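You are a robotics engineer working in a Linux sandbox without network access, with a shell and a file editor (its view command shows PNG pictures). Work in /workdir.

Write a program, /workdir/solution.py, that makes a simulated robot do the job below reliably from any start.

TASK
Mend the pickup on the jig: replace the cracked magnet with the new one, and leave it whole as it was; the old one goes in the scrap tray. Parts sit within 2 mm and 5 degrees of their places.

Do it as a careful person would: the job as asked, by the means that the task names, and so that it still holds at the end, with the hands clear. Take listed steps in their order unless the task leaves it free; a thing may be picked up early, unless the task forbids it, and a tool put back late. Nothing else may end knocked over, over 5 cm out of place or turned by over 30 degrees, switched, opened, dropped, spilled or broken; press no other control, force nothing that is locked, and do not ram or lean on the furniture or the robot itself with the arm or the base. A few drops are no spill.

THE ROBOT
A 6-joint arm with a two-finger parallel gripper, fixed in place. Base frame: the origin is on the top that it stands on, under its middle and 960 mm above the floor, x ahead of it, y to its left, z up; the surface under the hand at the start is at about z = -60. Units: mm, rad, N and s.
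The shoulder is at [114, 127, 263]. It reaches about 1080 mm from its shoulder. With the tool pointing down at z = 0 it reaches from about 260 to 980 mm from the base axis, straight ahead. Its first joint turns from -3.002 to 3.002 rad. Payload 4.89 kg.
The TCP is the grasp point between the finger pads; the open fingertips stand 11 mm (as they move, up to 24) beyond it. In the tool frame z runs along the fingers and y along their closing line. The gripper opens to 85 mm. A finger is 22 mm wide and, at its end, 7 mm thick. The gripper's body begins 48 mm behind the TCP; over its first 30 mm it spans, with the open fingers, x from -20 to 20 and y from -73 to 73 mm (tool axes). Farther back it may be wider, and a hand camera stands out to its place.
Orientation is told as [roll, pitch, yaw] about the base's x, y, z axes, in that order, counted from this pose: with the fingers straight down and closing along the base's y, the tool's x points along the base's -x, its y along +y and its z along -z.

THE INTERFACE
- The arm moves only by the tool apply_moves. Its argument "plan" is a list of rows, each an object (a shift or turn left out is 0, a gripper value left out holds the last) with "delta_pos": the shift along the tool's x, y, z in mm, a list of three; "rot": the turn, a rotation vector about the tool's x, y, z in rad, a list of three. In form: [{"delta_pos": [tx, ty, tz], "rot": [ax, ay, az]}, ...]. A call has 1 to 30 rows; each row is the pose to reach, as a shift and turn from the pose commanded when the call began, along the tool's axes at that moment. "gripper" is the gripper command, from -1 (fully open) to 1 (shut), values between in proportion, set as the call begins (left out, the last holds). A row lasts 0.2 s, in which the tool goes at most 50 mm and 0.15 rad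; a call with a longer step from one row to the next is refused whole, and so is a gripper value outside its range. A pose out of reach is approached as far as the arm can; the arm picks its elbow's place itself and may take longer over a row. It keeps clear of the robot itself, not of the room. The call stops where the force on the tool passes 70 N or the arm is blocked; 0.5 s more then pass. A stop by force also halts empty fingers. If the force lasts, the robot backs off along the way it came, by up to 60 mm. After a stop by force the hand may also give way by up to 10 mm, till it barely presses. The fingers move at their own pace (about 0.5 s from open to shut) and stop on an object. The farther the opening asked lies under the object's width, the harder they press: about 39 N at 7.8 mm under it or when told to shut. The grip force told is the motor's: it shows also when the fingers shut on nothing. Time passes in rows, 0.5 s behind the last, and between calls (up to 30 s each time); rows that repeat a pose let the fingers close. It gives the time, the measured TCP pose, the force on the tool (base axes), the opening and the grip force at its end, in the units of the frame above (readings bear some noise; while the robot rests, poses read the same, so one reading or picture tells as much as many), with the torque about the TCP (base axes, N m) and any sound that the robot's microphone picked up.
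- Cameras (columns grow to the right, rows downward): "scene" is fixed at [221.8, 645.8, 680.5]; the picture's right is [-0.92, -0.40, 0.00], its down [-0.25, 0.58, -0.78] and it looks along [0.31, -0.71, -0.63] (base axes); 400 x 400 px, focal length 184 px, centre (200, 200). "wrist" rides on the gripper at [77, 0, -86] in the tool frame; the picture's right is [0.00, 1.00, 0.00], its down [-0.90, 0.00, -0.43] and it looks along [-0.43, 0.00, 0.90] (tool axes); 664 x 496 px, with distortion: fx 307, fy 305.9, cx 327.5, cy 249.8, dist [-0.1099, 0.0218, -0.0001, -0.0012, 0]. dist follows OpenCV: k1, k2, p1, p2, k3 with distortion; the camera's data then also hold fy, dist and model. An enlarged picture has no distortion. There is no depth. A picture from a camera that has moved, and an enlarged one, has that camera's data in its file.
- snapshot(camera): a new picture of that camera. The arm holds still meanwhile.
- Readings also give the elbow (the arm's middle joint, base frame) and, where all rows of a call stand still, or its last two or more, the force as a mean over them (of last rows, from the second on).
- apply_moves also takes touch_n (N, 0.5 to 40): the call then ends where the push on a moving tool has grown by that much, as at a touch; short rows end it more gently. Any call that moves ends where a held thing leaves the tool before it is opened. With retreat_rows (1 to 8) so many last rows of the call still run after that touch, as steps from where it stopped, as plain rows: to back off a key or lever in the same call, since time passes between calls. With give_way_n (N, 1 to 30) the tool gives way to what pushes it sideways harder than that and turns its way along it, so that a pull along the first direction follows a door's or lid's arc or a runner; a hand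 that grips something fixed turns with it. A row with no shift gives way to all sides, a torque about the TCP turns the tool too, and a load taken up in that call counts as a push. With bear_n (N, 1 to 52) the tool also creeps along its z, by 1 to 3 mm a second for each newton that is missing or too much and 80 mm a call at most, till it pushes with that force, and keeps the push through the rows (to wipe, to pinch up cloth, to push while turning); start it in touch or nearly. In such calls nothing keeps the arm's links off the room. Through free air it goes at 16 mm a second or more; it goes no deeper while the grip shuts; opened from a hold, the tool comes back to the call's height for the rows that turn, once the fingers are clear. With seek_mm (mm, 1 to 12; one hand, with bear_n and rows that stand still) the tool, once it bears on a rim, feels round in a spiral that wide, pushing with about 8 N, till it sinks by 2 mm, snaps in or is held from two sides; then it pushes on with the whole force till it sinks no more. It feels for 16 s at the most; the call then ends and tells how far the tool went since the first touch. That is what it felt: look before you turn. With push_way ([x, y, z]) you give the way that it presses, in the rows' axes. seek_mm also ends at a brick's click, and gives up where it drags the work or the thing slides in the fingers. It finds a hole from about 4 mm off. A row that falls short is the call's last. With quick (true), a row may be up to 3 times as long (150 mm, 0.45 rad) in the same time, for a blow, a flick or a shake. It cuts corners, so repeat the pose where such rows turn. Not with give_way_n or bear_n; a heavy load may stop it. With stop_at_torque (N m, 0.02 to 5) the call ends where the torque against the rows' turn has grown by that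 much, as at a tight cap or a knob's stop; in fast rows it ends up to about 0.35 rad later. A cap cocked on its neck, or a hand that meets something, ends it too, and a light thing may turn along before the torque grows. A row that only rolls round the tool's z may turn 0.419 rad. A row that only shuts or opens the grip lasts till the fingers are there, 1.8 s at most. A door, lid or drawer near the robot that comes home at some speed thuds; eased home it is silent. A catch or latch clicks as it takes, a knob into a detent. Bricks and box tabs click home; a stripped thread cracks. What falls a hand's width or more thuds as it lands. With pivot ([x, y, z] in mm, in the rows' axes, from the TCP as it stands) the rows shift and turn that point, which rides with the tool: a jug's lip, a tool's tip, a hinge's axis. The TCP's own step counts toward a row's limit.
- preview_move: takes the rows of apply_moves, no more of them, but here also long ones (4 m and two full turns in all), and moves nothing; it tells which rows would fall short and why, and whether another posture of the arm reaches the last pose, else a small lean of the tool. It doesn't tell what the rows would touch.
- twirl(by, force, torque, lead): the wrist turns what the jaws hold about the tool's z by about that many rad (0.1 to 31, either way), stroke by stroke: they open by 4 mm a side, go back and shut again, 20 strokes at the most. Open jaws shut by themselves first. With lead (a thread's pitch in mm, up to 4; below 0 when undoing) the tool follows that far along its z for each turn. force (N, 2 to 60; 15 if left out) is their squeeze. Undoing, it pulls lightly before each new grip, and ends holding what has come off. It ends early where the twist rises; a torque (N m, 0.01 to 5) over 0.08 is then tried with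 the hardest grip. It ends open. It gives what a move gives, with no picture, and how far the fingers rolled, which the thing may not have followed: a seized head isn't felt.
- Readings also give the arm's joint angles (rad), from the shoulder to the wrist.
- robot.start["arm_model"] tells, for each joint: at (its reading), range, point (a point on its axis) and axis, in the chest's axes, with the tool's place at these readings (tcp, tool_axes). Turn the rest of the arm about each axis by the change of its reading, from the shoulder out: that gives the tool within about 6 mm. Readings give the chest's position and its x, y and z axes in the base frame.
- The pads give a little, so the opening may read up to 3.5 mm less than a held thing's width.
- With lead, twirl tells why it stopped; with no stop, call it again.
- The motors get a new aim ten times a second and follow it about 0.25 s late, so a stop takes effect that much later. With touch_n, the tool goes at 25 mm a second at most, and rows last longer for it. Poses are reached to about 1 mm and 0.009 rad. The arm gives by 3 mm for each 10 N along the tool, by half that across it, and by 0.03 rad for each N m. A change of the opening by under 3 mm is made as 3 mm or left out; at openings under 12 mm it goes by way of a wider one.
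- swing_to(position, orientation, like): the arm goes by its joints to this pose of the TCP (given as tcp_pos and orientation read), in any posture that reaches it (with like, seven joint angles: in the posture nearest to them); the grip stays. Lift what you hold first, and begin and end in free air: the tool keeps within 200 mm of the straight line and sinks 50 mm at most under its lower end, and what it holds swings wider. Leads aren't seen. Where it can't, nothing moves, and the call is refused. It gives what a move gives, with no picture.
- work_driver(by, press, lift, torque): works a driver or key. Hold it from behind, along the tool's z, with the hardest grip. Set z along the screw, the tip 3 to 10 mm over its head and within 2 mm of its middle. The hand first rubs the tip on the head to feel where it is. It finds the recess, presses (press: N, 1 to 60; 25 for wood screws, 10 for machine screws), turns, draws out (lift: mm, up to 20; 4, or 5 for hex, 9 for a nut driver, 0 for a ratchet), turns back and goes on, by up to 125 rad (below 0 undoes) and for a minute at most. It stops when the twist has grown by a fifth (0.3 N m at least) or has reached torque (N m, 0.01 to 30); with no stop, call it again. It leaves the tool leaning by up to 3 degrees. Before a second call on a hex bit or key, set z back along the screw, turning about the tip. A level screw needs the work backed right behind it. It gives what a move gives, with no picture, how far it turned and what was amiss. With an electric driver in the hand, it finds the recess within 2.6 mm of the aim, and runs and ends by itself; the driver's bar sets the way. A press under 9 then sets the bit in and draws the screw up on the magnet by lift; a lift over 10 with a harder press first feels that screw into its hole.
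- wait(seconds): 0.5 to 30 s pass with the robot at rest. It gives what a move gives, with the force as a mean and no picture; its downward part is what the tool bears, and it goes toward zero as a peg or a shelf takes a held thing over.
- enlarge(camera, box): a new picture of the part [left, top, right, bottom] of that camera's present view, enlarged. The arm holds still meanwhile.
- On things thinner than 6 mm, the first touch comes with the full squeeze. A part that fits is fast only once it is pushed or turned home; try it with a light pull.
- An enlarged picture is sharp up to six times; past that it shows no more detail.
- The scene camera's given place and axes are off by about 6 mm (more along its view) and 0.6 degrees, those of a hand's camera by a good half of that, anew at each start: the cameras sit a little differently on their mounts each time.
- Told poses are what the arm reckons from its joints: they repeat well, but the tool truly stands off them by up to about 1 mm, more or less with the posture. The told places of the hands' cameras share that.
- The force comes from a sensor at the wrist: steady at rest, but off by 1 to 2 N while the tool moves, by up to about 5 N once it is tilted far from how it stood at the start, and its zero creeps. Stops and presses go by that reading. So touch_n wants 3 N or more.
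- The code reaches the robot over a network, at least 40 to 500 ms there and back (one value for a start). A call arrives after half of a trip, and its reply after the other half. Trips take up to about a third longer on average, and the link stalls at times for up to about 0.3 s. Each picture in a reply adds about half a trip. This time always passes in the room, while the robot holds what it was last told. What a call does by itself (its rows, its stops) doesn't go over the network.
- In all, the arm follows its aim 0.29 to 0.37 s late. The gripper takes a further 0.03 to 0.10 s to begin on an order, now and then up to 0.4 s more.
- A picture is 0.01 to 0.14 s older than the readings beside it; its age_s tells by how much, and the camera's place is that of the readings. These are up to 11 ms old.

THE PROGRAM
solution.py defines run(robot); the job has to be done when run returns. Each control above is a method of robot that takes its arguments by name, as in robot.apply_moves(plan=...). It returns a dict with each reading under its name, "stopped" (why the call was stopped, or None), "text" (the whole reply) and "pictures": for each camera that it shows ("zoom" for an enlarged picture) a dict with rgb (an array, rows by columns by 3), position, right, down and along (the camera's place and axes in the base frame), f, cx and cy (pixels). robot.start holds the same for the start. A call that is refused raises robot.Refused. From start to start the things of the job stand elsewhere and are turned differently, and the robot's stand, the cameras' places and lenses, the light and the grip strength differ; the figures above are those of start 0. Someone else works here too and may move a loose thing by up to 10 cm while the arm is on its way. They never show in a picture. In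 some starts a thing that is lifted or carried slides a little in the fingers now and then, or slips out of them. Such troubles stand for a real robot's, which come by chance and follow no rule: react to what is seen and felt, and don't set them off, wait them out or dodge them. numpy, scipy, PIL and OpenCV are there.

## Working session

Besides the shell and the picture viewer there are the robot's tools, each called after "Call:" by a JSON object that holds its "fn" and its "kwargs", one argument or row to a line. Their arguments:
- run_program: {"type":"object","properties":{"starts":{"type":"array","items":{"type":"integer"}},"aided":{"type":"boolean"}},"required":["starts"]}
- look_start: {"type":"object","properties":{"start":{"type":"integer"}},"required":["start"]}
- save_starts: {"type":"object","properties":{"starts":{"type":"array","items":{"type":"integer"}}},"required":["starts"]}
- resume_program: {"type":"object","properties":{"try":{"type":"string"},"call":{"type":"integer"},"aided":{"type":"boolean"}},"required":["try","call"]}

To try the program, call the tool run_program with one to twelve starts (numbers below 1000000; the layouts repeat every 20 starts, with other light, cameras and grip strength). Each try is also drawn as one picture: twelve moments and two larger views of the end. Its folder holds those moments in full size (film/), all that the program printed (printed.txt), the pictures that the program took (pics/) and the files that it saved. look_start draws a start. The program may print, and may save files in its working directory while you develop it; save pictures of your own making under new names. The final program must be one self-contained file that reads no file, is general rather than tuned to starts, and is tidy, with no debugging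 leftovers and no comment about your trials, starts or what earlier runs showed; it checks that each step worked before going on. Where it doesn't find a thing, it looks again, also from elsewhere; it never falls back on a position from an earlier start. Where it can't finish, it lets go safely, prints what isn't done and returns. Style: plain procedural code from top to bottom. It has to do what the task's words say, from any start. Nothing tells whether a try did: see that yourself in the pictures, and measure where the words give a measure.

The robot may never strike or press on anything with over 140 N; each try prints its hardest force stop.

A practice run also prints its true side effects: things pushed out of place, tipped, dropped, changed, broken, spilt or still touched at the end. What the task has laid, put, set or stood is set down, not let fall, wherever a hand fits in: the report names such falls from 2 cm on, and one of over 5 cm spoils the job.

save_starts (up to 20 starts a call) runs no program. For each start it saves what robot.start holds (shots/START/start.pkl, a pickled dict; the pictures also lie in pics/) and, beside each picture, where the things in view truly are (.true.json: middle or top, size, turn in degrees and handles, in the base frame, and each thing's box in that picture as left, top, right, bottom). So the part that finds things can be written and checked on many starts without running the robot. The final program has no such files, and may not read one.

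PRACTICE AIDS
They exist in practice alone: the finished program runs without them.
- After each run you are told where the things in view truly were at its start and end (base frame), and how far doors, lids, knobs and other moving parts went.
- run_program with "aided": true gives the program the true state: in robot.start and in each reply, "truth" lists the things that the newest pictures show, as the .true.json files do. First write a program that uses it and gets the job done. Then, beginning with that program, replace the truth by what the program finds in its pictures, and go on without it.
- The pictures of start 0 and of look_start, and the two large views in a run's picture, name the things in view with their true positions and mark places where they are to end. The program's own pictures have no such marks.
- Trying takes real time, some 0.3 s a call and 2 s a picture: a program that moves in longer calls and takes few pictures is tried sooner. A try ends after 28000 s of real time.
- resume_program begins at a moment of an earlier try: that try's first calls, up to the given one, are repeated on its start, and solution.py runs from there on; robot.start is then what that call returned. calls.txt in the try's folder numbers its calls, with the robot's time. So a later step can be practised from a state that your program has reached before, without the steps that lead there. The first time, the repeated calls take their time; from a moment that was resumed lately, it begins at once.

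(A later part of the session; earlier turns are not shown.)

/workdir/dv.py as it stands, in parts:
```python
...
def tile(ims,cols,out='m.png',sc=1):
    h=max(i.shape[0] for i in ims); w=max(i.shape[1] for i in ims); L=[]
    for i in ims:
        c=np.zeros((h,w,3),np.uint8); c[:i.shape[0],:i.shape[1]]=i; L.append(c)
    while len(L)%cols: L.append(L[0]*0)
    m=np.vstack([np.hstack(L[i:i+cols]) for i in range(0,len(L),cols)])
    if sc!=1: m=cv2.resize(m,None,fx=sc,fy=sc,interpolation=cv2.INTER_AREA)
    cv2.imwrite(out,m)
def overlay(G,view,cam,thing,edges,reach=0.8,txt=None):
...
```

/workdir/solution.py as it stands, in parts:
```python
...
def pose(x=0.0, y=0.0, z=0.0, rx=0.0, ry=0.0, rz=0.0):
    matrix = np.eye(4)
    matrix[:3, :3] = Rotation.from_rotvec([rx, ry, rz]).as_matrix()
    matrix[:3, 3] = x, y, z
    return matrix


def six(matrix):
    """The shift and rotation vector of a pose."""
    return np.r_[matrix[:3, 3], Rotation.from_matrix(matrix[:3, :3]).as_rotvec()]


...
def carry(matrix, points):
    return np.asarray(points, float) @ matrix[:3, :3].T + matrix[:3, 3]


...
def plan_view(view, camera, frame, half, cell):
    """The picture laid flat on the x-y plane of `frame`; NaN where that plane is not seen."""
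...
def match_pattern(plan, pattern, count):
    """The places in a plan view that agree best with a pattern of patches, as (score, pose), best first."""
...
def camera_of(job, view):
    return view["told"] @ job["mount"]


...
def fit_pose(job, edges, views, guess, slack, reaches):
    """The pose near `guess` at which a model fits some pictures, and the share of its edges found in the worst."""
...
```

```bash
cd /workdir && cat > t7.py <<'P'
import sys,glob,pickle,re,time,numpy as np,cv2,dv
import solution as S
S.on_bench=lambda job,at:True
P={p['name']:p for p in S.PARTS}
def load(f):
    k=pickle.load(open(f,'rb')); k['view']['rgb']=k['view']['rgb'].astype(np.float32); return k
ims=[]
for f in sys.argv[1:]:
    k=load(f); job={'mount':k['mount'],'bench':k['bench']}; part=P[k['name']]; view=k['view']; matches=[]
    for height in (0.0, 12.0, 24.0, 36.0):
        frame = S.pose(*k['guess'][:2, 3], job["bench"] + height + part["size"][2])
        matches += S.match_pattern(S.plan_view(view, S.camera_of(job, view), frame, (84, 68), 0.8), part["pattern"], 2)
    print(f); t=time.time(); R=[]
    for score, top in sorted(matches, key=lambda match: -match[0])[:4]:
        for rx in (-0.5,0,0.5):
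          for ry in (-0.6,-0.3,0,0.3,0.6):
            at=top@S.pose(rx=rx,ry=ry)@S.pose(z=-part['size'][2])
            for rep in range(2):
                at, share = S.fit_pose(job, part["edges"], [view], at, (5,5,8,0.25,0.25,0.2), (7.0,)+S.FROM_AFAR)
            R.append((share,score,rx,ry,at))
    R.sort(key=lambda r:-r[0])
    for share,score,rx,ry,at in R[:4]: print('  ',round(float(share),2),round(float(score),2),rx,ry,np.round(S.carry(at,[0,0,part['size'][2]/2]),1),np.round(S.six(at)[3:],2))
    print(time.time()-t)
    ims.append(dv.overlay(vars(S),view,S.camera_of(job,view),R[0][4],part['edges']))
dv.tile(ims,4,sc=0.7)
P
OMP_NUM_THREADS=1 python3 t7.py runs/023_start18/k011_above.pkl runs/023_start18/k015_above.pkl runs/023_start12/k192_above.pkl runs/023_start12/k198_above.pkl
```

```text
runs/023_start18/k011_above.pkl
   0.97 0.79 -0.5 -0.6 [598.4 222.4 -30.6] [-0.04 -0.62  0.18]
   0.97 0.79 0 -0.6 [598.4 222.4 -30.6] [-0.04 -0.62  0.18]
   0.67 0.79 0 -0.6 [602.3 223.2 -26.5] [-0.07 -0.44  0.17]
   0.67 0.79 0 -0.3 [602.3 223.2 -26.5] [-0.07 -0.44  0.17]
1.5207295417785645
runs/023_start18/k015_above.pkl
   0.4 0.68 0.5 0 [618.6 219.1 -46.7] [ 0.48 -0.28 -1.44]
   0.4 0.68 0.5 0.6 [621.8 222.9 -43.6] [ 0.94 -0.2  -1.17]
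   0.4 0.68 0 -0.3 [618.7 219.3 -45.2] [ 0.48 -0.28 -1.44]
   0.4 0.68 0.5 -0.3 [619.4 219.5 -43.9] [ 0.5  -0.31 -1.43]
1.6008388996124268
runs/023_start12/k192_above.pkl
   0.67 0.84 0 0.6 [703.5  36.2 -40.1] [ 0.64  0.31 -0.83]
   0.66 0.84 0 0.6 [703.1  34.1 -50.6] [ 0.56  0.27 -0.79]
   0.47 0.83 0 0.3 [705.6  49.8 -14.5] [-0.23 -0.03 -0.  ]
   0.47 0.83 -0.5 0.3 [705.3  49.6 -11.2] [-0.33 -0.01 -0.  ]
2.004777431488037
runs/023_start12/k198_above.pkl
   0.78 0.96 0.5 0.6 [709.8  32.  -40.7] [ 0.67  0.32 -0.85]
   0.77 0.96 0 0.6 [709.8  32.  -41. ] [ 0.66  0.31 -0.85]
   0.76 0.91 0 0.6 [703.6  36.9 -26.8] [ 0.71  0.39 -0.86]
   0.74 0.91 0.5 0.6 [703.8  36.7 -24.4] [ 0.74  0.4  -0.87]
2.3619632720947266
```

View /workdir/m.png

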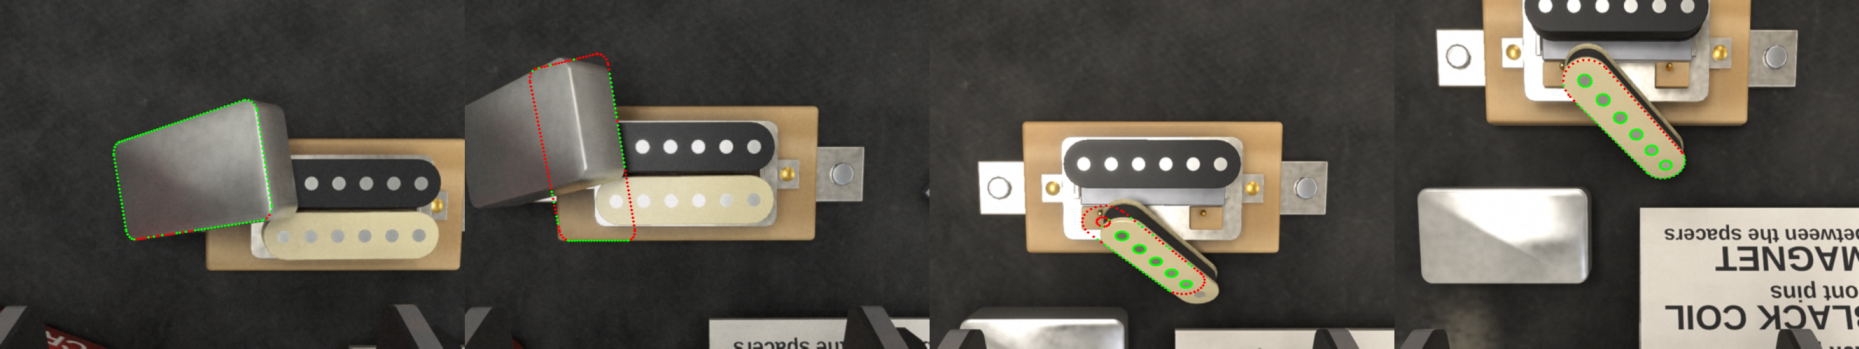

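```bash
cd /workdir && wc -l src/*.py && cat build.sh && cat src/a_head.py src/b_const.py src/c_geom.py src/d_edge.py
```

```text
   12 src/a_head.py
   13 src/b_const.py
   75 src/c_geom.py
   96 src/d_edge.py
   90 src/e_models.py
  100 src/f_plan.py
  155 src/g_move.py
  273 src/h_find.py
  297 src/i_handle.py
  173 src/j_steps.py
 1284 total
#!/bin/bash
# usage: build.sh [final]
cd /workdir; python3 - "$1" <<'P'
import sys,re,glob,ast
s='\n\n'.join(open(f).read() for f in sorted(glob.glob('src/*.py')))
if sys.argv[1]=='final': s=''.join(l for l in s.splitlines(True) if '# DBG' not in l)
s=re.sub(r'\n{4,}','\n\n\n',s).rstrip()+'\n'
s=s.replace('"""\nimport cv2','"""\nimport cv2').replace('import Rotation\n\n\n','import Rotation\n\n')
if sys.argv[1]!='final': s+=open('dbg_tail.py').read()
ast.parse(s); open('solution.py','w').write(s)
P
"""Replace the cracked magnet of the humbucker pickup on the jig.

The cover and the two coils are lifted off and parked on the bench, the cracked magnet goes in the scrap
tray, the new one goes between the spacers, and the coils and the cover are put back. All places come
from edge models fitted to pictures of the hand camera; touch tells whether a part has gone home.
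Poses are 4 x 4 matrices in the base frame, in mm. A part's frame lies in the middle of its underside,
with x along its length.
"""
import cv2
import numpy as np
from scipy.spatial.transform import Rotation

BENCH_GUESS = -60.0                          # height of the bench, until it has been felt
TOOL_AXES = np.diag([-1.0, 1.0, -1.0, 1.0])  # from the hand's frame (z up with the fingers down) to the tool's
FINGER_LINE = 0.14                           # the open fingers begin this far down the hand camera's view
WIDE_OPEN = 85.0
CLEAR_HEIGHT = 85.0                          # of the empty hand over the bench, on its way
CARRY_HEIGHT = 43.0                          # of a carried part's underside over the bench
FAR_MISS = np.array([3.0, 3.0, 3.0, 0.03, 0.03, 0.03])   # more than the arm's own scatter round its aim
SIDEWAYS = -np.pi / 2                        # the hand's yaw in which the picture's long side lies along x


class Mishap(Exception):
    """A step went wrong; it may be tried again."""

# ---------------------------------------------------------------- poses

def pose(x=0.0, y=0.0, z=0.0, rx=0.0, ry=0.0, rz=0.0):
    matrix = np.eye(4)
    matrix[:3, :3] = Rotation.from_rotvec([rx, ry, rz]).as_matrix()
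    matrix[:3, 3] = x, y, z
    return matrix


def six(matrix):
    """The shift and rotation vector of a pose."""
    return np.r_[matrix[:3, 3], Rotation.from_matrix(matrix[:3, :3]).as_rotvec()]


def inv(matrix):
    return np.linalg.inv(matrix)


def carry(matrix, points):
    return np.asarray(points, float) @ matrix[:3, :3].T + matrix[:3, 3]


def yaw_of(matrix):
    return np.arctan2(matrix[1, 0], matrix[0, 0])


def apart(first, second):
    """The distance between two poses, seen from above."""
    return np.hypot(*(first - second)[:2, 3])


def wrap(angle, period=np.pi):
    return (angle + period / 2) % period - period / 2


def levelled(matrix, z=None):
    return pose(matrix[0, 3], matrix[1, 3], matrix[2, 3] if z is None else z, rz=yaw_of(matrix))


def raised(matrix, height):
    return pose(z=height) @ matrix


# ---------------------------------------------------------------- pictures

def as_view(picture):
    """A picture with its told camera pose and its lens."""
    camera = np.eye(4)
    axes = np.array([picture["right"], picture["down"], picture["along"]], float).T
    camera[:3, :3] = Rotation.from_matrix(axes).as_matrix()
    camera[:3, 3] = picture["position"]
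    return {"rgb": cv2.GaussianBlur(np.asarray(picture["rgb"], np.float32), (0, 0), 0.8), "told": camera,
            "f": np.array([picture["f"], picture.get("fy", picture["f"])]),
            "centre": np.array([picture["cx"], picture["cy"]]),
            "dist": np.array(picture.get("dist", np.zeros(5)), float)}


def project(view, camera, points):
    """Pixels and depths of base-frame points."""
    local = (points - camera[:3, 3]) @ camera[:3, :3]
    depth = np.maximum(local[..., 2], 1.0)
    x, y = local[..., 0] / depth, local[..., 1] / depth
    k1, k2, p1, p2, k3 = view["dist"]
    r2 = np.minimum(x * x + y * y, 4.0)
    radial = 1 + r2 * (k1 + r2 * (k2 + r2 * k3))
    bent = np.stack([x * radial + 2 * p1 * x * y + p2 * (r2 + 2 * x * x),
                     y * radial + p1 * (r2 + 2 * y * y) + 2 * p2 * x * y], -1)
    return bent * view["f"] + view["centre"], depth


def sample(view, pixels):
    """Colours at a 2-D array of pixels; NaN outside the picture."""
    return cv2.remap(view["rgb"], pixels.astype(np.float32), None, cv2.INTER_LINEAR,
                     borderMode=cv2.BORDER_CONSTANT, borderValue=(np.nan,) * 3)

# ---------------------------------------------------------------- edge models and their fitting

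WARM, LIGHT, DARK, ANY = range(4)   # how the inside of an edge differs from its outside
FAR, BOTH, NEAR = -1, 0, 1          # on which side of the thing, seen from the camera, an edge shows
GLARE = 246.0                       # where all is brighter than this, nothing can be seen


def outline(length, width, z, cue, side=BOTH, corner=0.0, bevel=0.0, at=(0.0, 0.0), step=2.0):
    """Edge samples round a level rectangle, as rows of point, outward normal, bevel radius, cue, side."""
    a, b = length / 2 - corner, width / 2 - corner
    rows = []
    for nx, ny, out, half in ((1, 0, a, b), (0, 1, b, a), (-1, 0, a, b), (0, -1, b, a)):
        half -= 0.0 if corner else 1.0
        if half > 0.5:
            for s in np.linspace(-half, half, max(3, int(2 * half / step) + 1)):
                rows.append((nx * (out + corner) - ny * s, ny * (out + corner) + nx * s, nx, ny))
    count = 4 * int(round(corner * np.pi / 2 / step))
    for angle in (np.arange(count) + 0.5) * 2 * np.pi / max(count, 1):
        nx, ny = np.cos(angle), np.sin(angle)
        rows.append((np.sign(nx) * a + corner * nx, np.sign(ny) * b + corner * ny, nx, ny))
    return np.array([(at[0] + x - bevel * nx, at[1] + y - bevel * ny, z - bevel, nx, ny, bevel, cue, side)
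                     for x, y, nx, ny in rows])


def humped(length, width, z, cue, radius):
    """Edge samples of a bar whose top curves down at both ends."""
    sides = outline(length - 2 * radius + 3.0, width, z, cue)
    ends = outline(length, width - 4.0, z, ANY, bevel=radius, step=width / 16)
    return np.vstack([sides[sides[:, 3] == 0], ends[ends[:, 4] == 0]])


def find_edges(view, camera, thing, edges, reach):
    """Look across each edge sample, `reach` mm either way, for the step in colour that it stands for."""
    points = carry(thing, edges[:, :3])
    normals = edges[:, 3:5] @ thing[:3, :2].T
    facing = np.sign(np.sum(normals * (camera[:3, 3] - points), 1))
    pixels, depth = project(view, camera, points)
    along = project(view, camera, points + 0.5 * np.cross(thing[:3, 2], normals))[0] - pixels
    across = along[:, ::-1] * [1, -1] / np.maximum(np.linalg.norm(along, axis=1, keepdims=True), 1e-9)
    across *= np.sign(np.sum(across * (project(view, camera, points + 0.5 * normals)[0] - pixels), 1))[:, None]
    scale = view["f"][0] / depth
    pixels = pixels + across * (edges[:, 5] * scale)[:, None]
    half = int(np.clip(reach * np.median(scale) / 0.75, 3, 80))
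    offsets = np.arange(-half - 2, half + 3) * 0.75
    lines = pixels[:, None] + offsets[:, None] * across[:, None]
    profile = np.mean([sample(view, lines + s * along[:, None]) for s in (-1.0, 0.0, 1.0)], 0)
    drop = profile[:, :-4] - profile[:, 4:]
    cues = np.stack([drop[..., 0] - drop[..., 2], drop.mean(2), -drop.mean(2), np.sqrt((drop ** 2).mean(2))])
    step = cues[edges[:, 6].astype(int), np.arange(len(edges))]
    shown = np.isfinite(step).all(1) & (edges[:, 7] * facing >= 0) & (profile.min((1, 2)) < GLARE)
    step = np.nan_to_num(step)
    peak = (step[:, 1:-1] >= step[:, :-2]) & (step[:, 1:-1] >= step[:, 2:])
    nearness = np.exp(-0.7 * (offsets[3:-3] / offsets[-3]) ** 2)
    best = np.argmax(peak * np.sqrt(np.maximum(step[:, 1:-1], 0)) * nearness, 1) + 1
    before, top, after = (step[np.arange(len(edges)), best + k] for k in (-1, 0, 1))
    shift = offsets[best + 2] + 0.375 * np.clip((after - before) / np.maximum(2 * top - before - after, 1e-6), -1, 1)
    weight = peak[np.arange(len(edges)), best - 1] * np.clip((top - 4.0) / 12.0, 0.0, 1.0)
    return {"edges": edges[shown], "pixel": (pixels + shift[:, None] * across)[shown], "across": across[shown],
            "scale": scale[shown], "weight": weight[shown]}


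def edge_gaps(view, camera, thing, found):
    """How far, in mm, the model's edges lie outside those found."""
    pixels = project(view, camera, carry(thing, found["edges"][:, :3]))[0]
    return np.sum((pixels - found["pixel"]) * found["across"], 1) / found["scale"] + found["edges"][:, 5]


def fit_edges(edges, views, stage, slack, reaches):
    """Fit parameters that begin at zero and may stray by about `slack`.

    stage(parameters, index) gives the camera's pose and the thing's pose for one view. Returns the
    parameters and, for each view, the share of the edge samples that were found where the model has them.
    """
    slack = np.asarray(slack, float)
    values = np.zeros(len(slack))
    for reach in reaches:
        found = [find_edges(view, *stage(values, i), edges, reach) for i, view in enumerate(views)]

        def gaps(trial):
            return np.concatenate([edge_gaps(view, *stage(trial, i), found[i]) for i, view in enumerate(views)])

        weight = np.concatenate([f["weight"] for f in found])
        gap = gaps(values)
        slope = np.stack([(gaps(values + 1e-3 * row) - gap) * 1e3 for row in np.diag(slack)], 1)
        change = np.zeros(len(slack))
        for spread in reach * np.array([0.5, 0.35, 0.25, 0.18, 0.15, 0.15]):
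            trust = weight / (1 + ((gap + slope @ change) / spread) ** 2) ** 2 / (0.15 + spread) ** 2
            change = -np.linalg.solve(slope.T @ (slope * trust[:, None]) + np.eye(len(slack)),
                                      slope.T @ (trust * gap) + values / slack)
        values = values + change * slack
    shares = []
    for i, view in enumerate(views):
        close = np.abs(edge_gaps(view, *stage(values, i), found[i])) < 0.2 + 0.5 / found[i]["scale"]
        shares.append(np.sum(close & (found[i]["weight"] > 0.2)) / max(len(close), 0.25 * len(edges)))
    return values, np.array(shares)
```

```bash
cd /workdir && cat src/e_models.py src/f_plan.py src/g_move.py
```

```text
# ---------------------------------------------------------------- the things of the job

PLATE_TOP, SPACER_TOP, COIL_TOP, COVER_TOP = 21.0, 25.8, 36.8, 39.0    # over the bench
COIL_ROW = 9.4                                                         # from the jig's middle line
TRAY_SIZE, TRAY_FLOOR = np.array([110.0, 90.0]), 4.0

BOARD_EDGES = np.vstack([outline(109.7, 56.0, 10.5, WARM, FAR, bevel=2.5, step=3.0),
                         outline(109.7, 56.0, 5.0, WARM, NEAR, bevel=2.5, step=3.0)])
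SCREW_EDGES = np.vstack([outline(5.7, 5.7, 12.5, WARM, FAR, corner=2.85, at=(x, 0.0), step=1.2)
                         for x in (-41.8, 41.8)])
SPACER_EDGES = np.vstack([outline(12.8, 9.0, 25.7, WARM, FAR, at=(x, y), step=1.2)
                          for x in (-21.4, 21.4) for y in (-11.35, 11.35)])
JIG_EDGES = np.vstack([BOARD_EDGES, SCREW_EDGES])
POLE_EDGES = np.vstack([outline(4.84, 4.84, 11.4, ANY, corner=2.42, at=(x, 0.0), step=1.0)
                        for x in np.linspace(-25.0, 25.0, 6)])
BAR_EDGES = np.vstack([outline(56.8, 12.0, 4.9, ANY, FAR, step=1.2), outline(56.8, 12.0, 4.9, LIGHT, NEAR, step=1.2)])
HOLE_EDGES = np.vstack([outline(3.3, 3.3, 11.0, DARK, corner=1.65, at=(x, 0.0), step=0.5) for x in (-20.0, 20.0)])


def mirrored(kind, x, y, length, width, weight):
    """A patch (kind of surface, middle, size, weight) with its mirror images."""
    return [(kind, a, b, length, width, weight) for a in sorted({x, -x}) for b in sorted({y, -y})]


def face(kind, length, width):
    """The patches of a rectangle's face and edges."""
    patches = mirrored("end edge", length / 2, 0, 1, width / 2, 1.2)
    for x in (0, length / 3 - 2):
        patches += mirrored(kind, x, 0, length / 4, max(width - 4, 1), 2)
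        patches += mirrored("side edge", x, width / 2, length / 4, 1, 0.7)
    return patches


def slab(kind, length, width):
    """The patches of a rectangle that stands out from its surroundings."""
    return (face(kind, length, width) + mirrored("not " + kind, 0, width / 2 + 4, length, 3, 0.3)
            + mirrored("not " + kind, length / 2 + 4, 0, 3, width, 0.3))


JIG_PATTERN = (mirrored("steel", 0, 0, 56, 26, 3) + mirrored("not mat", 46, 18, 12, 12, 1)
               + mirrored("steel", 65, 0, 14, 14, 1.5) + mirrored("mat", 0, 38, 100, 10, 1.5)
               + mirrored("mat", 68, 22, 14, 12, 0.7) + mirrored("mat", 86, 0, 10, 20, 0.7))
BLACK_PATTERN = ([patch for x in (5, 15, 25) for patch in mirrored("steel", x, 0, 2, 2, 1)]
                 + [patch for x in (0, 10, 20) for patch in mirrored("not steel", x, 0, 2, 2, 0.7)]
                 + mirrored("mat", 0, 6, 50, 3, 2))
HOLE_PATTERN = mirrored("end edge", 20, 0, 2, 1, 1) + mirrored("side edge", 20, 0, 1, 2, 1)


# A part has a size, a pattern that finds it and edges that measure it. It is held by its ends or by its sides,
# with the fingertips `tips` over its underside. On the way into its seat it meets a rim; `catches` tells, from
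# which height on, in what way to feel for the way on. Seated, it may stand `proud` at the places `probes`.
# After a fall it may lie in one of its `toppled` forms, from which it has to be rolled upright.

def toppled(name, size, pattern, edges):
    return {"name": name, "size": size, "by_ends": True, "tips": 0.2 * size[2], "pattern": pattern, "edges": edges}


def magnet(name, kind, edges):
    on_edge = toppled(name, (57.0, 5.0, 12.0), slab(kind, 57, 5), outline(56.8, 5.0, 11.9, ANY, step=1.2))
    return {"name": name, "size": (57.0, 12.0, 5.0), "by_ends": False, "tips": 0.8, "toppled": (on_edge,),
            "rim": 4.8, "catches": ((3.4, "across"), (0.7, "along")), "proud": 1.0, "probes": (-15.0, 15.0),
            "pattern": slab(kind, 57, 12), "edges": edges}


def coil(name, kind, cue, pattern, edges):
    flanges = [patch for x in (0, 18) for patch in mirrored(kind, x, 4.6, 14, 1, 0.7)]
    on_side = toppled(name, (64.8, 11.0, 17.7), face("mat", 63, 9) + flanges, humped(63.4, 11.0, 17.7, cue, 8.5))
    upside_down = toppled(name, (64.8, 17.7, 11.0), face(kind, 64, 18) + HOLE_PATTERN,
                          np.vstack([HOLE_EDGES, outline(64.6, 17.7, 10.9, cue, corner=8.85)]))
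    return {"name": name, "size": (64.8, 17.7, 11.0), "by_ends": True, "tips": 2.0, "toppled": (upside_down, on_side),
            "rim": 4.7, "catches": ((3.0, "round"),), "proud": 1.8, "probes": (0.0,), "pattern": pattern, "edges": edges}


def cover(name):
    on_side = toppled(name, (70.0, 18.0, 40.0), slab("steel", 69, 18), humped(70.0, 17.8, 40.0, LIGHT, 4.5))
    upside_down = toppled(name, (70.0, 40.0, 18.0), slab("steel", 70, 40),
                          np.vstack([outline(70.4, 40.4, 18.0, LIGHT, corner=4.7, step=1.5),
                                     outline(67.4, 37.4, 18.0, ANY, corner=3.2, step=3.0)]))
    return {"name": name, "size": (70.0, 40.0, 18.0), "by_ends": False, "tips": 4.0, "toppled": (upside_down, on_side),
            "rim": 15.8, "catches": ((12.0, "round"),), "proud": 3.0, "probes": (0.0,),
            "pattern": slab("steel", 70, 40), "edges": outline(69.2, 39.2, 18.3, LIGHT, corner=4.5, step=1.5)}


COVER = cover("cover")
CREAM_COIL = coil("cream coil", "cream", LIGHT, slab("cream", 64, 18),
                  np.vstack([POLE_EDGES, outline(64.6, 17.7, 10.9, LIGHT, corner=8.85)]))
BLACK_COIL = coil("black coil", "mat", ANY, BLACK_PATTERN, POLE_EDGES)
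OLD_MAGNET = magnet("cracked magnet", "rust", outline(56.8, 12.0, 4.9, ANY, step=1.2))
NEW_MAGNET = magnet("new magnet", "steel", BAR_EDGES)
PARTS = (COVER, CREAM_COIL, BLACK_COIL, OLD_MAGNET, NEW_MAGNET)
# ---------------------------------------------------------------- plan views of the bench

def plan_view(view, camera, frame, half, cell):
    """The picture laid flat on the x-y plane of `frame`; NaN where that plane is not seen."""
    x, y = np.meshgrid(np.arange(-half[0], half[0] + 1e-6, cell), np.arange(-half[1], half[1] + 1e-6, cell))
    pixels = project(view, camera, carry(frame, np.stack([x, y, np.zeros_like(x)], -1)))[0]
    rgb = sample(view, pixels)
    rgb[(pixels[..., 1] - view["centre"][1]) / view["f"][1] > FINGER_LINE] = np.nan
    return {"rgb": rgb, "seen": np.isfinite(rgb[..., 0]), "frame": frame, "x": x, "y": y, "cell": cell}


def bench_colour(rgb):
    """The colour of the dark mat, which fills most of any picture of the bench."""
    colours = rgb[np.abs(rgb[..., 0] - rgb[..., 1]) < 0.14 * (rgb[..., 0] + rgb[..., 1])][::7]
    if len(colours) < 20:
        return np.full(3, 60.0)
    level = colours.mean(1)
    return np.median(colours[level <= np.percentile(level, 65)], 0) + 1.0


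def tones(rgb, bench):
    """Brightness as a multiple of the mat's, and warmth (red over blue) with the mat taken as grey."""
    relative = (rgb + 1.0) / bench
    return relative.mean(-1), (relative[..., 0] - relative[..., 2]) / (relative[..., 0] + relative[..., 2])


def surfaces(plan):
    """For each kind of surface, how well every cell of a plan view looks like it, from 0 to 1."""
    def above(value, limit, blur):
        return np.clip(0.5 + (value - limit) / blur, 0.0, 1.0)

    bench = bench_colour(plan["rgb"])
    light, warmth = tones(plan["rgb"], bench)
    redness = tones(plan["rgb"][..., [0, 2, 1]], bench[[0, 2, 1]])[1]
    bright, grey = above(light, 1.8, 0.5), above(0.09, np.abs(warmth), 0.06)
    kinds = {"mat": (1 - bright) * above(0.13, np.abs(warmth), 0.06), "steel": bright * grey,
             "red": above(redness, 0.19, 0.06), "cream": bright * above(0.07, redness, 0.04),
             "rust": above(0.1, np.abs(redness - 0.135), 0.04) * above(0.8, np.abs(light - 2.0), 0.4)}
    kinds.update({"not " + kind: 1 - image for kind, image in kinds.items()})
    return {kind: np.nan_to_num(image, nan=0.2).astype(np.float32) for kind, image in kinds.items()}


def inside(plan, at, length, width):
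    """The cells of a plan view that a rectangle at pose `at` covers."""
    local = carry(inv(levelled(at)) @ levelled(plan["frame"]), np.stack([plan["x"], plan["y"], 0 * plan["x"]], -1))
    return (np.abs(local[..., 0]) <= length / 2) & (np.abs(local[..., 1]) <= width / 2)


def cell_pose(plan, row, column, yaw=0.0):
    return plan["frame"] @ pose(plan["x"][row, column], plan["y"][row, column], rz=yaw)


def edge_kinds(plan):
    """A function of a yaw that tells where a plan view has edges along and across that direction, from 0 to 1."""
    down, right = np.nan_to_num(np.gradient(np.log(plan["rgb"] + 20.0), axis=(0, 1)))
    even, odd = (right ** 2 - down ** 2).mean(-1), 2 * (right * down).mean(-1)
    near = np.ones((int(3.0 / plan["cell"]) | 1,) * 2)

    def kinds(yaw):
        lengthwise = (even * np.cos(2 * yaw) + odd * np.sin(2 * yaw)).astype(np.float32)
        return {kind: cv2.dilate(np.clip(np.sqrt(np.maximum(sign * lengthwise, 0.0)) / 0.04 - 0.5, 0.0, 1.0), near)
                for kind, sign in (("end edge", 1), ("side edge", -1))}

    return kinds


def match_pattern(plan, pattern, count):
    """The places in a plan view that agree best with a pattern of patches, as (score, pose), best first."""
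    kinds, edges_at, cell = surfaces(plan), edge_kinds(plan), plan["cell"]
    rows, columns = plan["x"].shape
    side = int(np.hypot(rows, columns)) + 2
    best, best_yaw = np.zeros((rows, columns), np.float32), np.zeros((rows, columns))
    total = sum(patch[-1] for patch in pattern)
    for degrees in range(-90, 90, 4):
        turn = cv2.getRotationMatrix2D((columns / 2, rows / 2), degrees, 1.0)
        turn[:, 2] += (side - columns) / 2, (side - rows) / 2
        kinds.update(edges_at(np.radians(degrees)))
        turned = {kind: cv2.warpAffine(kinds[kind], turn, (side, side), borderValue=0.2)
                  for kind in {patch[0] for patch in pattern}}
        score = np.zeros((side, side), np.float32)
        for kind, x, y, length, width, weight in pattern:
            mean = cv2.blur(turned[kind], (int(length / cell) | 1, int(width / cell) | 1))
            score += np.roll(np.log(0.1 + 0.9 * mean), (-round(y / cell), -round(x / cell)), (0, 1)) * (weight / total)
        score = cv2.warpAffine(np.exp(score), turn, (columns, rows), flags=cv2.WARP_INVERSE_MAP | cv2.INTER_LINEAR)
        best_yaw[score > best] = np.radians(degrees)
        best = np.maximum(best, score)
    matches = []
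    for _ in range(count):
        row, column = np.unravel_index(np.argmax(best), best.shape)
        matches.append((best[row, column], cell_pose(plan, row, column, best_yaw[row, column])))
        best[np.hypot(plan["x"] - plan["x"][row, column], plan["y"] - plan["y"][row, column]) < 12.0] = 0.0
    return matches


def patch_tones(view, camera, at, z, xs, ys):
    """Brightness and warmth at a grid of points in a thing's own frame."""
    x, y = np.meshgrid(xs, ys)
    pixels = project(view, camera, carry(at, np.stack([x, y, np.full(x.shape, z)], -1)))[0]
    return tones(sample(view, pixels), bench_colour(view["rgb"]))

# ---------------------------------------------------------------- moving the hand

def euler_pose(values):
    matrix = pose(*values[:3])
    matrix[:3, :3] = Rotation.from_euler("xyz", values[3:]).as_matrix()
    return matrix


def euler_values(matrix):
    return np.r_[matrix[:3, 3], Rotation.from_matrix(matrix[:3, :3]).as_euler("xyz")]


def note(job, reading):
    """Keep a reading, and notice when the part in the hand has gone."""
    job["hand"] = euler_pose(np.r_[reading["tcp_pos"], reading["orientation"]])
    job["width"] = reading["grip_width"]
    job["force"] = np.array(reading["force"], float)
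    job["snapped"] = any(line.startswith("heard") and "snap" in line for line in reading["text"].splitlines())
    held = job["held"]
    if held and (job["width"] < held["width"] - 4.0 or "left the tool" in (reading["stopped"] or "")):
        job["held"] = None
        job["places"][held["part"]["name"]] = levelled(job["hand"] @ held["pose"], job["bench"])
        raise Mishap(f"the {held['part']['name']} left the fingers")


def move(job, target, step=40.0, touch=None):
    """Go straight to a pose in rows of `step` mm. With `touch` (N), stop at a touch and tell whether one came."""
    to_rest = step > 4.0 and not touch
    for _ in range(8):
        start = euler_values(job["aim"])
        change = euler_values(target) - start
        count = max(1, int(np.ceil(max(np.linalg.norm(change[:3]) / step, np.linalg.norm(change[3:]) / 0.12))))
        aims = [start + change * k / count for k in range(1, min(count, 22) + 1)]
        rows = [six(TOOL_AXES @ inv(job["aim"]) @ euler_pose(aim) @ TOOL_AXES) for aim in aims]
        plan = [{"delta_pos": row[:3].tolist(), "rot": row[3:].tolist()} for row in rows]
        if to_rest:
            plan += plan[-1:] * 4    # the arm lags, and has to stand still for a picture
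        reading = job["robot"].apply_moves(plan=plan, **({"touch_n": touch} if touch else {}))
        dbg("  move", np.round(euler_values(target), 3), "->", reading["tcp_pos"], reading["orientation"], reading["force"], reading["grip_width"], reading["stopped"] and reading["stopped"][:60], reading["time"], [l for l in reading["text"].splitlines() if l.startswith("heard")])  # DBG
        reached = np.r_[reading["tcp_pos"], reading["orientation"]]
        if reading["stopped"]:       # the robot's aim stays on the line, as far along it as the hand has come
            aims[-1] = start + change * ((reached - start)[:3] @ change[:3]) / max(change[:3] @ change[:3], 1e-6)
        if to_rest:                  # the hand scatters round the robot's aim, so a reading corrects it only in part
            miss = reached - aims[-1]
            aims[-1] += miss * (1.0 if reading["stopped"] or np.abs(miss / FAR_MISS).max() > 1.0 else 0.3)
        job["aim"] = euler_pose(aims[-1])
        note(job, reading)
        if reading["stopped"]:
            if touch:
                return True
            raise Mishap(f"the arm stopped short: {reading['stopped']}")
        if count == len(aims):
            return False
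    raise Mishap("the arm does not get where it should")


def shift(job, height, step=40.0, touch=None):
    """Go straight up or down."""
    return move(job, raised(job["aim"], height), step, touch)


def go_to_height(job, z, step=40.0, touch=None):
    return shift(job, z - job["aim"][2, 3], step, touch)


def set_opening(job, width):
    if abs(job["width"] - width) > 1.5:
        still = [{"delta_pos": [0.0, 0.0, 0.0], "rot": [0.0, 0.0, 0.0]}]
        note(job, job["robot"].apply_moves(plan=still, gripper=float(1 - 2 * width / WIDE_OPEN)))


def travel(job, target, opening=WIDE_OPEN):
    """Take the empty hand to a pose, up and over whatever stands on the bench."""
    height = max(job["bench"] + CLEAR_HEIGHT, min(target[2, 3], job["aim"][2, 3]))
    if job["aim"][2, 3] < height - 8.0:
        go_to_height(job, height)
    set_opening(job, opening)
    if target[2, 3] < height - 8.0:
        move(job, raised(target, height - target[2, 3]))
    move(job, target)


def finger_reach(width):
    """How far the fingertips stand beyond the TCP at an opening."""
    return np.interp(width, [0, 12, 18, 30, 42, 55, 70, 85], [24.0, 24.4, 24.2, 23.3, 22.2, 19.9, 16.2, 11.0])


def lowest_fingertip(hand, width):
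    """The height of the lowest corner of the fingertips."""
    corners = [(x, side * (width / 2 + 7.0), -finger_reach(width)) for x in (-11.0, 11.0) for side in (-1, 1)]
    return carry(hand, corners)[:, 2].min()


def feel_down(job, expected, beyond):
    """Go down to a touch, slowly near the height of the hand at which it is expected.

    Tells how far over that height the touch came, which is minus `beyond` if none came. An early touch is tried twice.
    """
    if job["aim"][2, 3] < expected + 6.0 or not go_to_height(job, expected + 5.0, 4.0, touch=4.0):
        if not go_to_height(job, expected - beyond, 1.0, touch=4.0):
            return -beyond
    if job["hand"][2, 3] > expected + 2.0:
        shift(job, 2.0, 1.0)
        if not go_to_height(job, expected - beyond, 1.0, touch=4.5):
            return -beyond
    return job["hand"][2, 3] - expected


# ---------------------------------------------------------------- looking

def camera_of(job, view):
    return view["told"] @ job["mount"]


def viewpoint(job, point, yaw, distance, lean=0.325, aim=0.12):
    """The pose from which the camera sees a point `aim` rad above its axis, clear of the fingers.

    With the usual lean of the hand, the camera is then straight over the point.
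    """
    hand = euler_pose([0.0, 0.0, 0.0, 0.0, lean, yaw])
    hand[:3, 3] = point - carry(hand @ job["camera"], distance * np.array([0.0, -np.sin(aim), np.cos(aim)]))
    return hand


def close_up(job, point, span):
    """An enlarged picture, about `span` mm wide, round a point."""
    pixel, depth = project(job["lens"], job["hand"] @ job["camera"], np.asarray(point, float))
    size = np.array(job["lens"]["rgb"].shape[1::-1])
    half = np.clip(span / 2 * job["lens"]["f"][0] / depth, size[0] / 12, size[0] / 2 - 4) * size / size[0]
    middle = np.clip(pixel, half, size - half)
    reading = job["robot"].enlarge(camera="wrist", box=[int(v) for v in np.r_[middle - half, middle + half]])
    return as_view(reading["pictures"]["zoom"])


def overview(job, x, y, height=370.0):
    """A wide picture from over a point of the bench."""
    x, y = np.array([x, y]) * np.clip(np.hypot(x, y), 380.0, 830.0) / np.hypot(x, y)
    travel(job, viewpoint(job, np.array([x, y, job["bench"]]), SIDEWAYS, height, lean=0.15, aim=0.29))
    return as_view(job["robot"].snapshot(camera="wrist")["pictures"]["wrist"])


def overviews_round(job, place):
    """Wide pictures from over a place and then from round it, each with the point that it looks at."""
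    for dx, dy in ((0, 0), (0, -110), (0, 110), (-150, -30), (150, -30)):
        x, y = place[0, 3] + dx, place[1, 3] + dy
        yield overview(job, x, y), x, y


def fit_pose(job, edges, views, guess, slack, reaches):
    """The pose near `guess` at which a model fits some pictures, and the share of its edges found in the worst."""
    def stage(values, index):
        return camera_of(job, views[index]), guess @ pose(*values)

    values, shares = fit_edges(edges, views, stage, slack, reaches)
    return guess @ pose(*values), shares.min()
```

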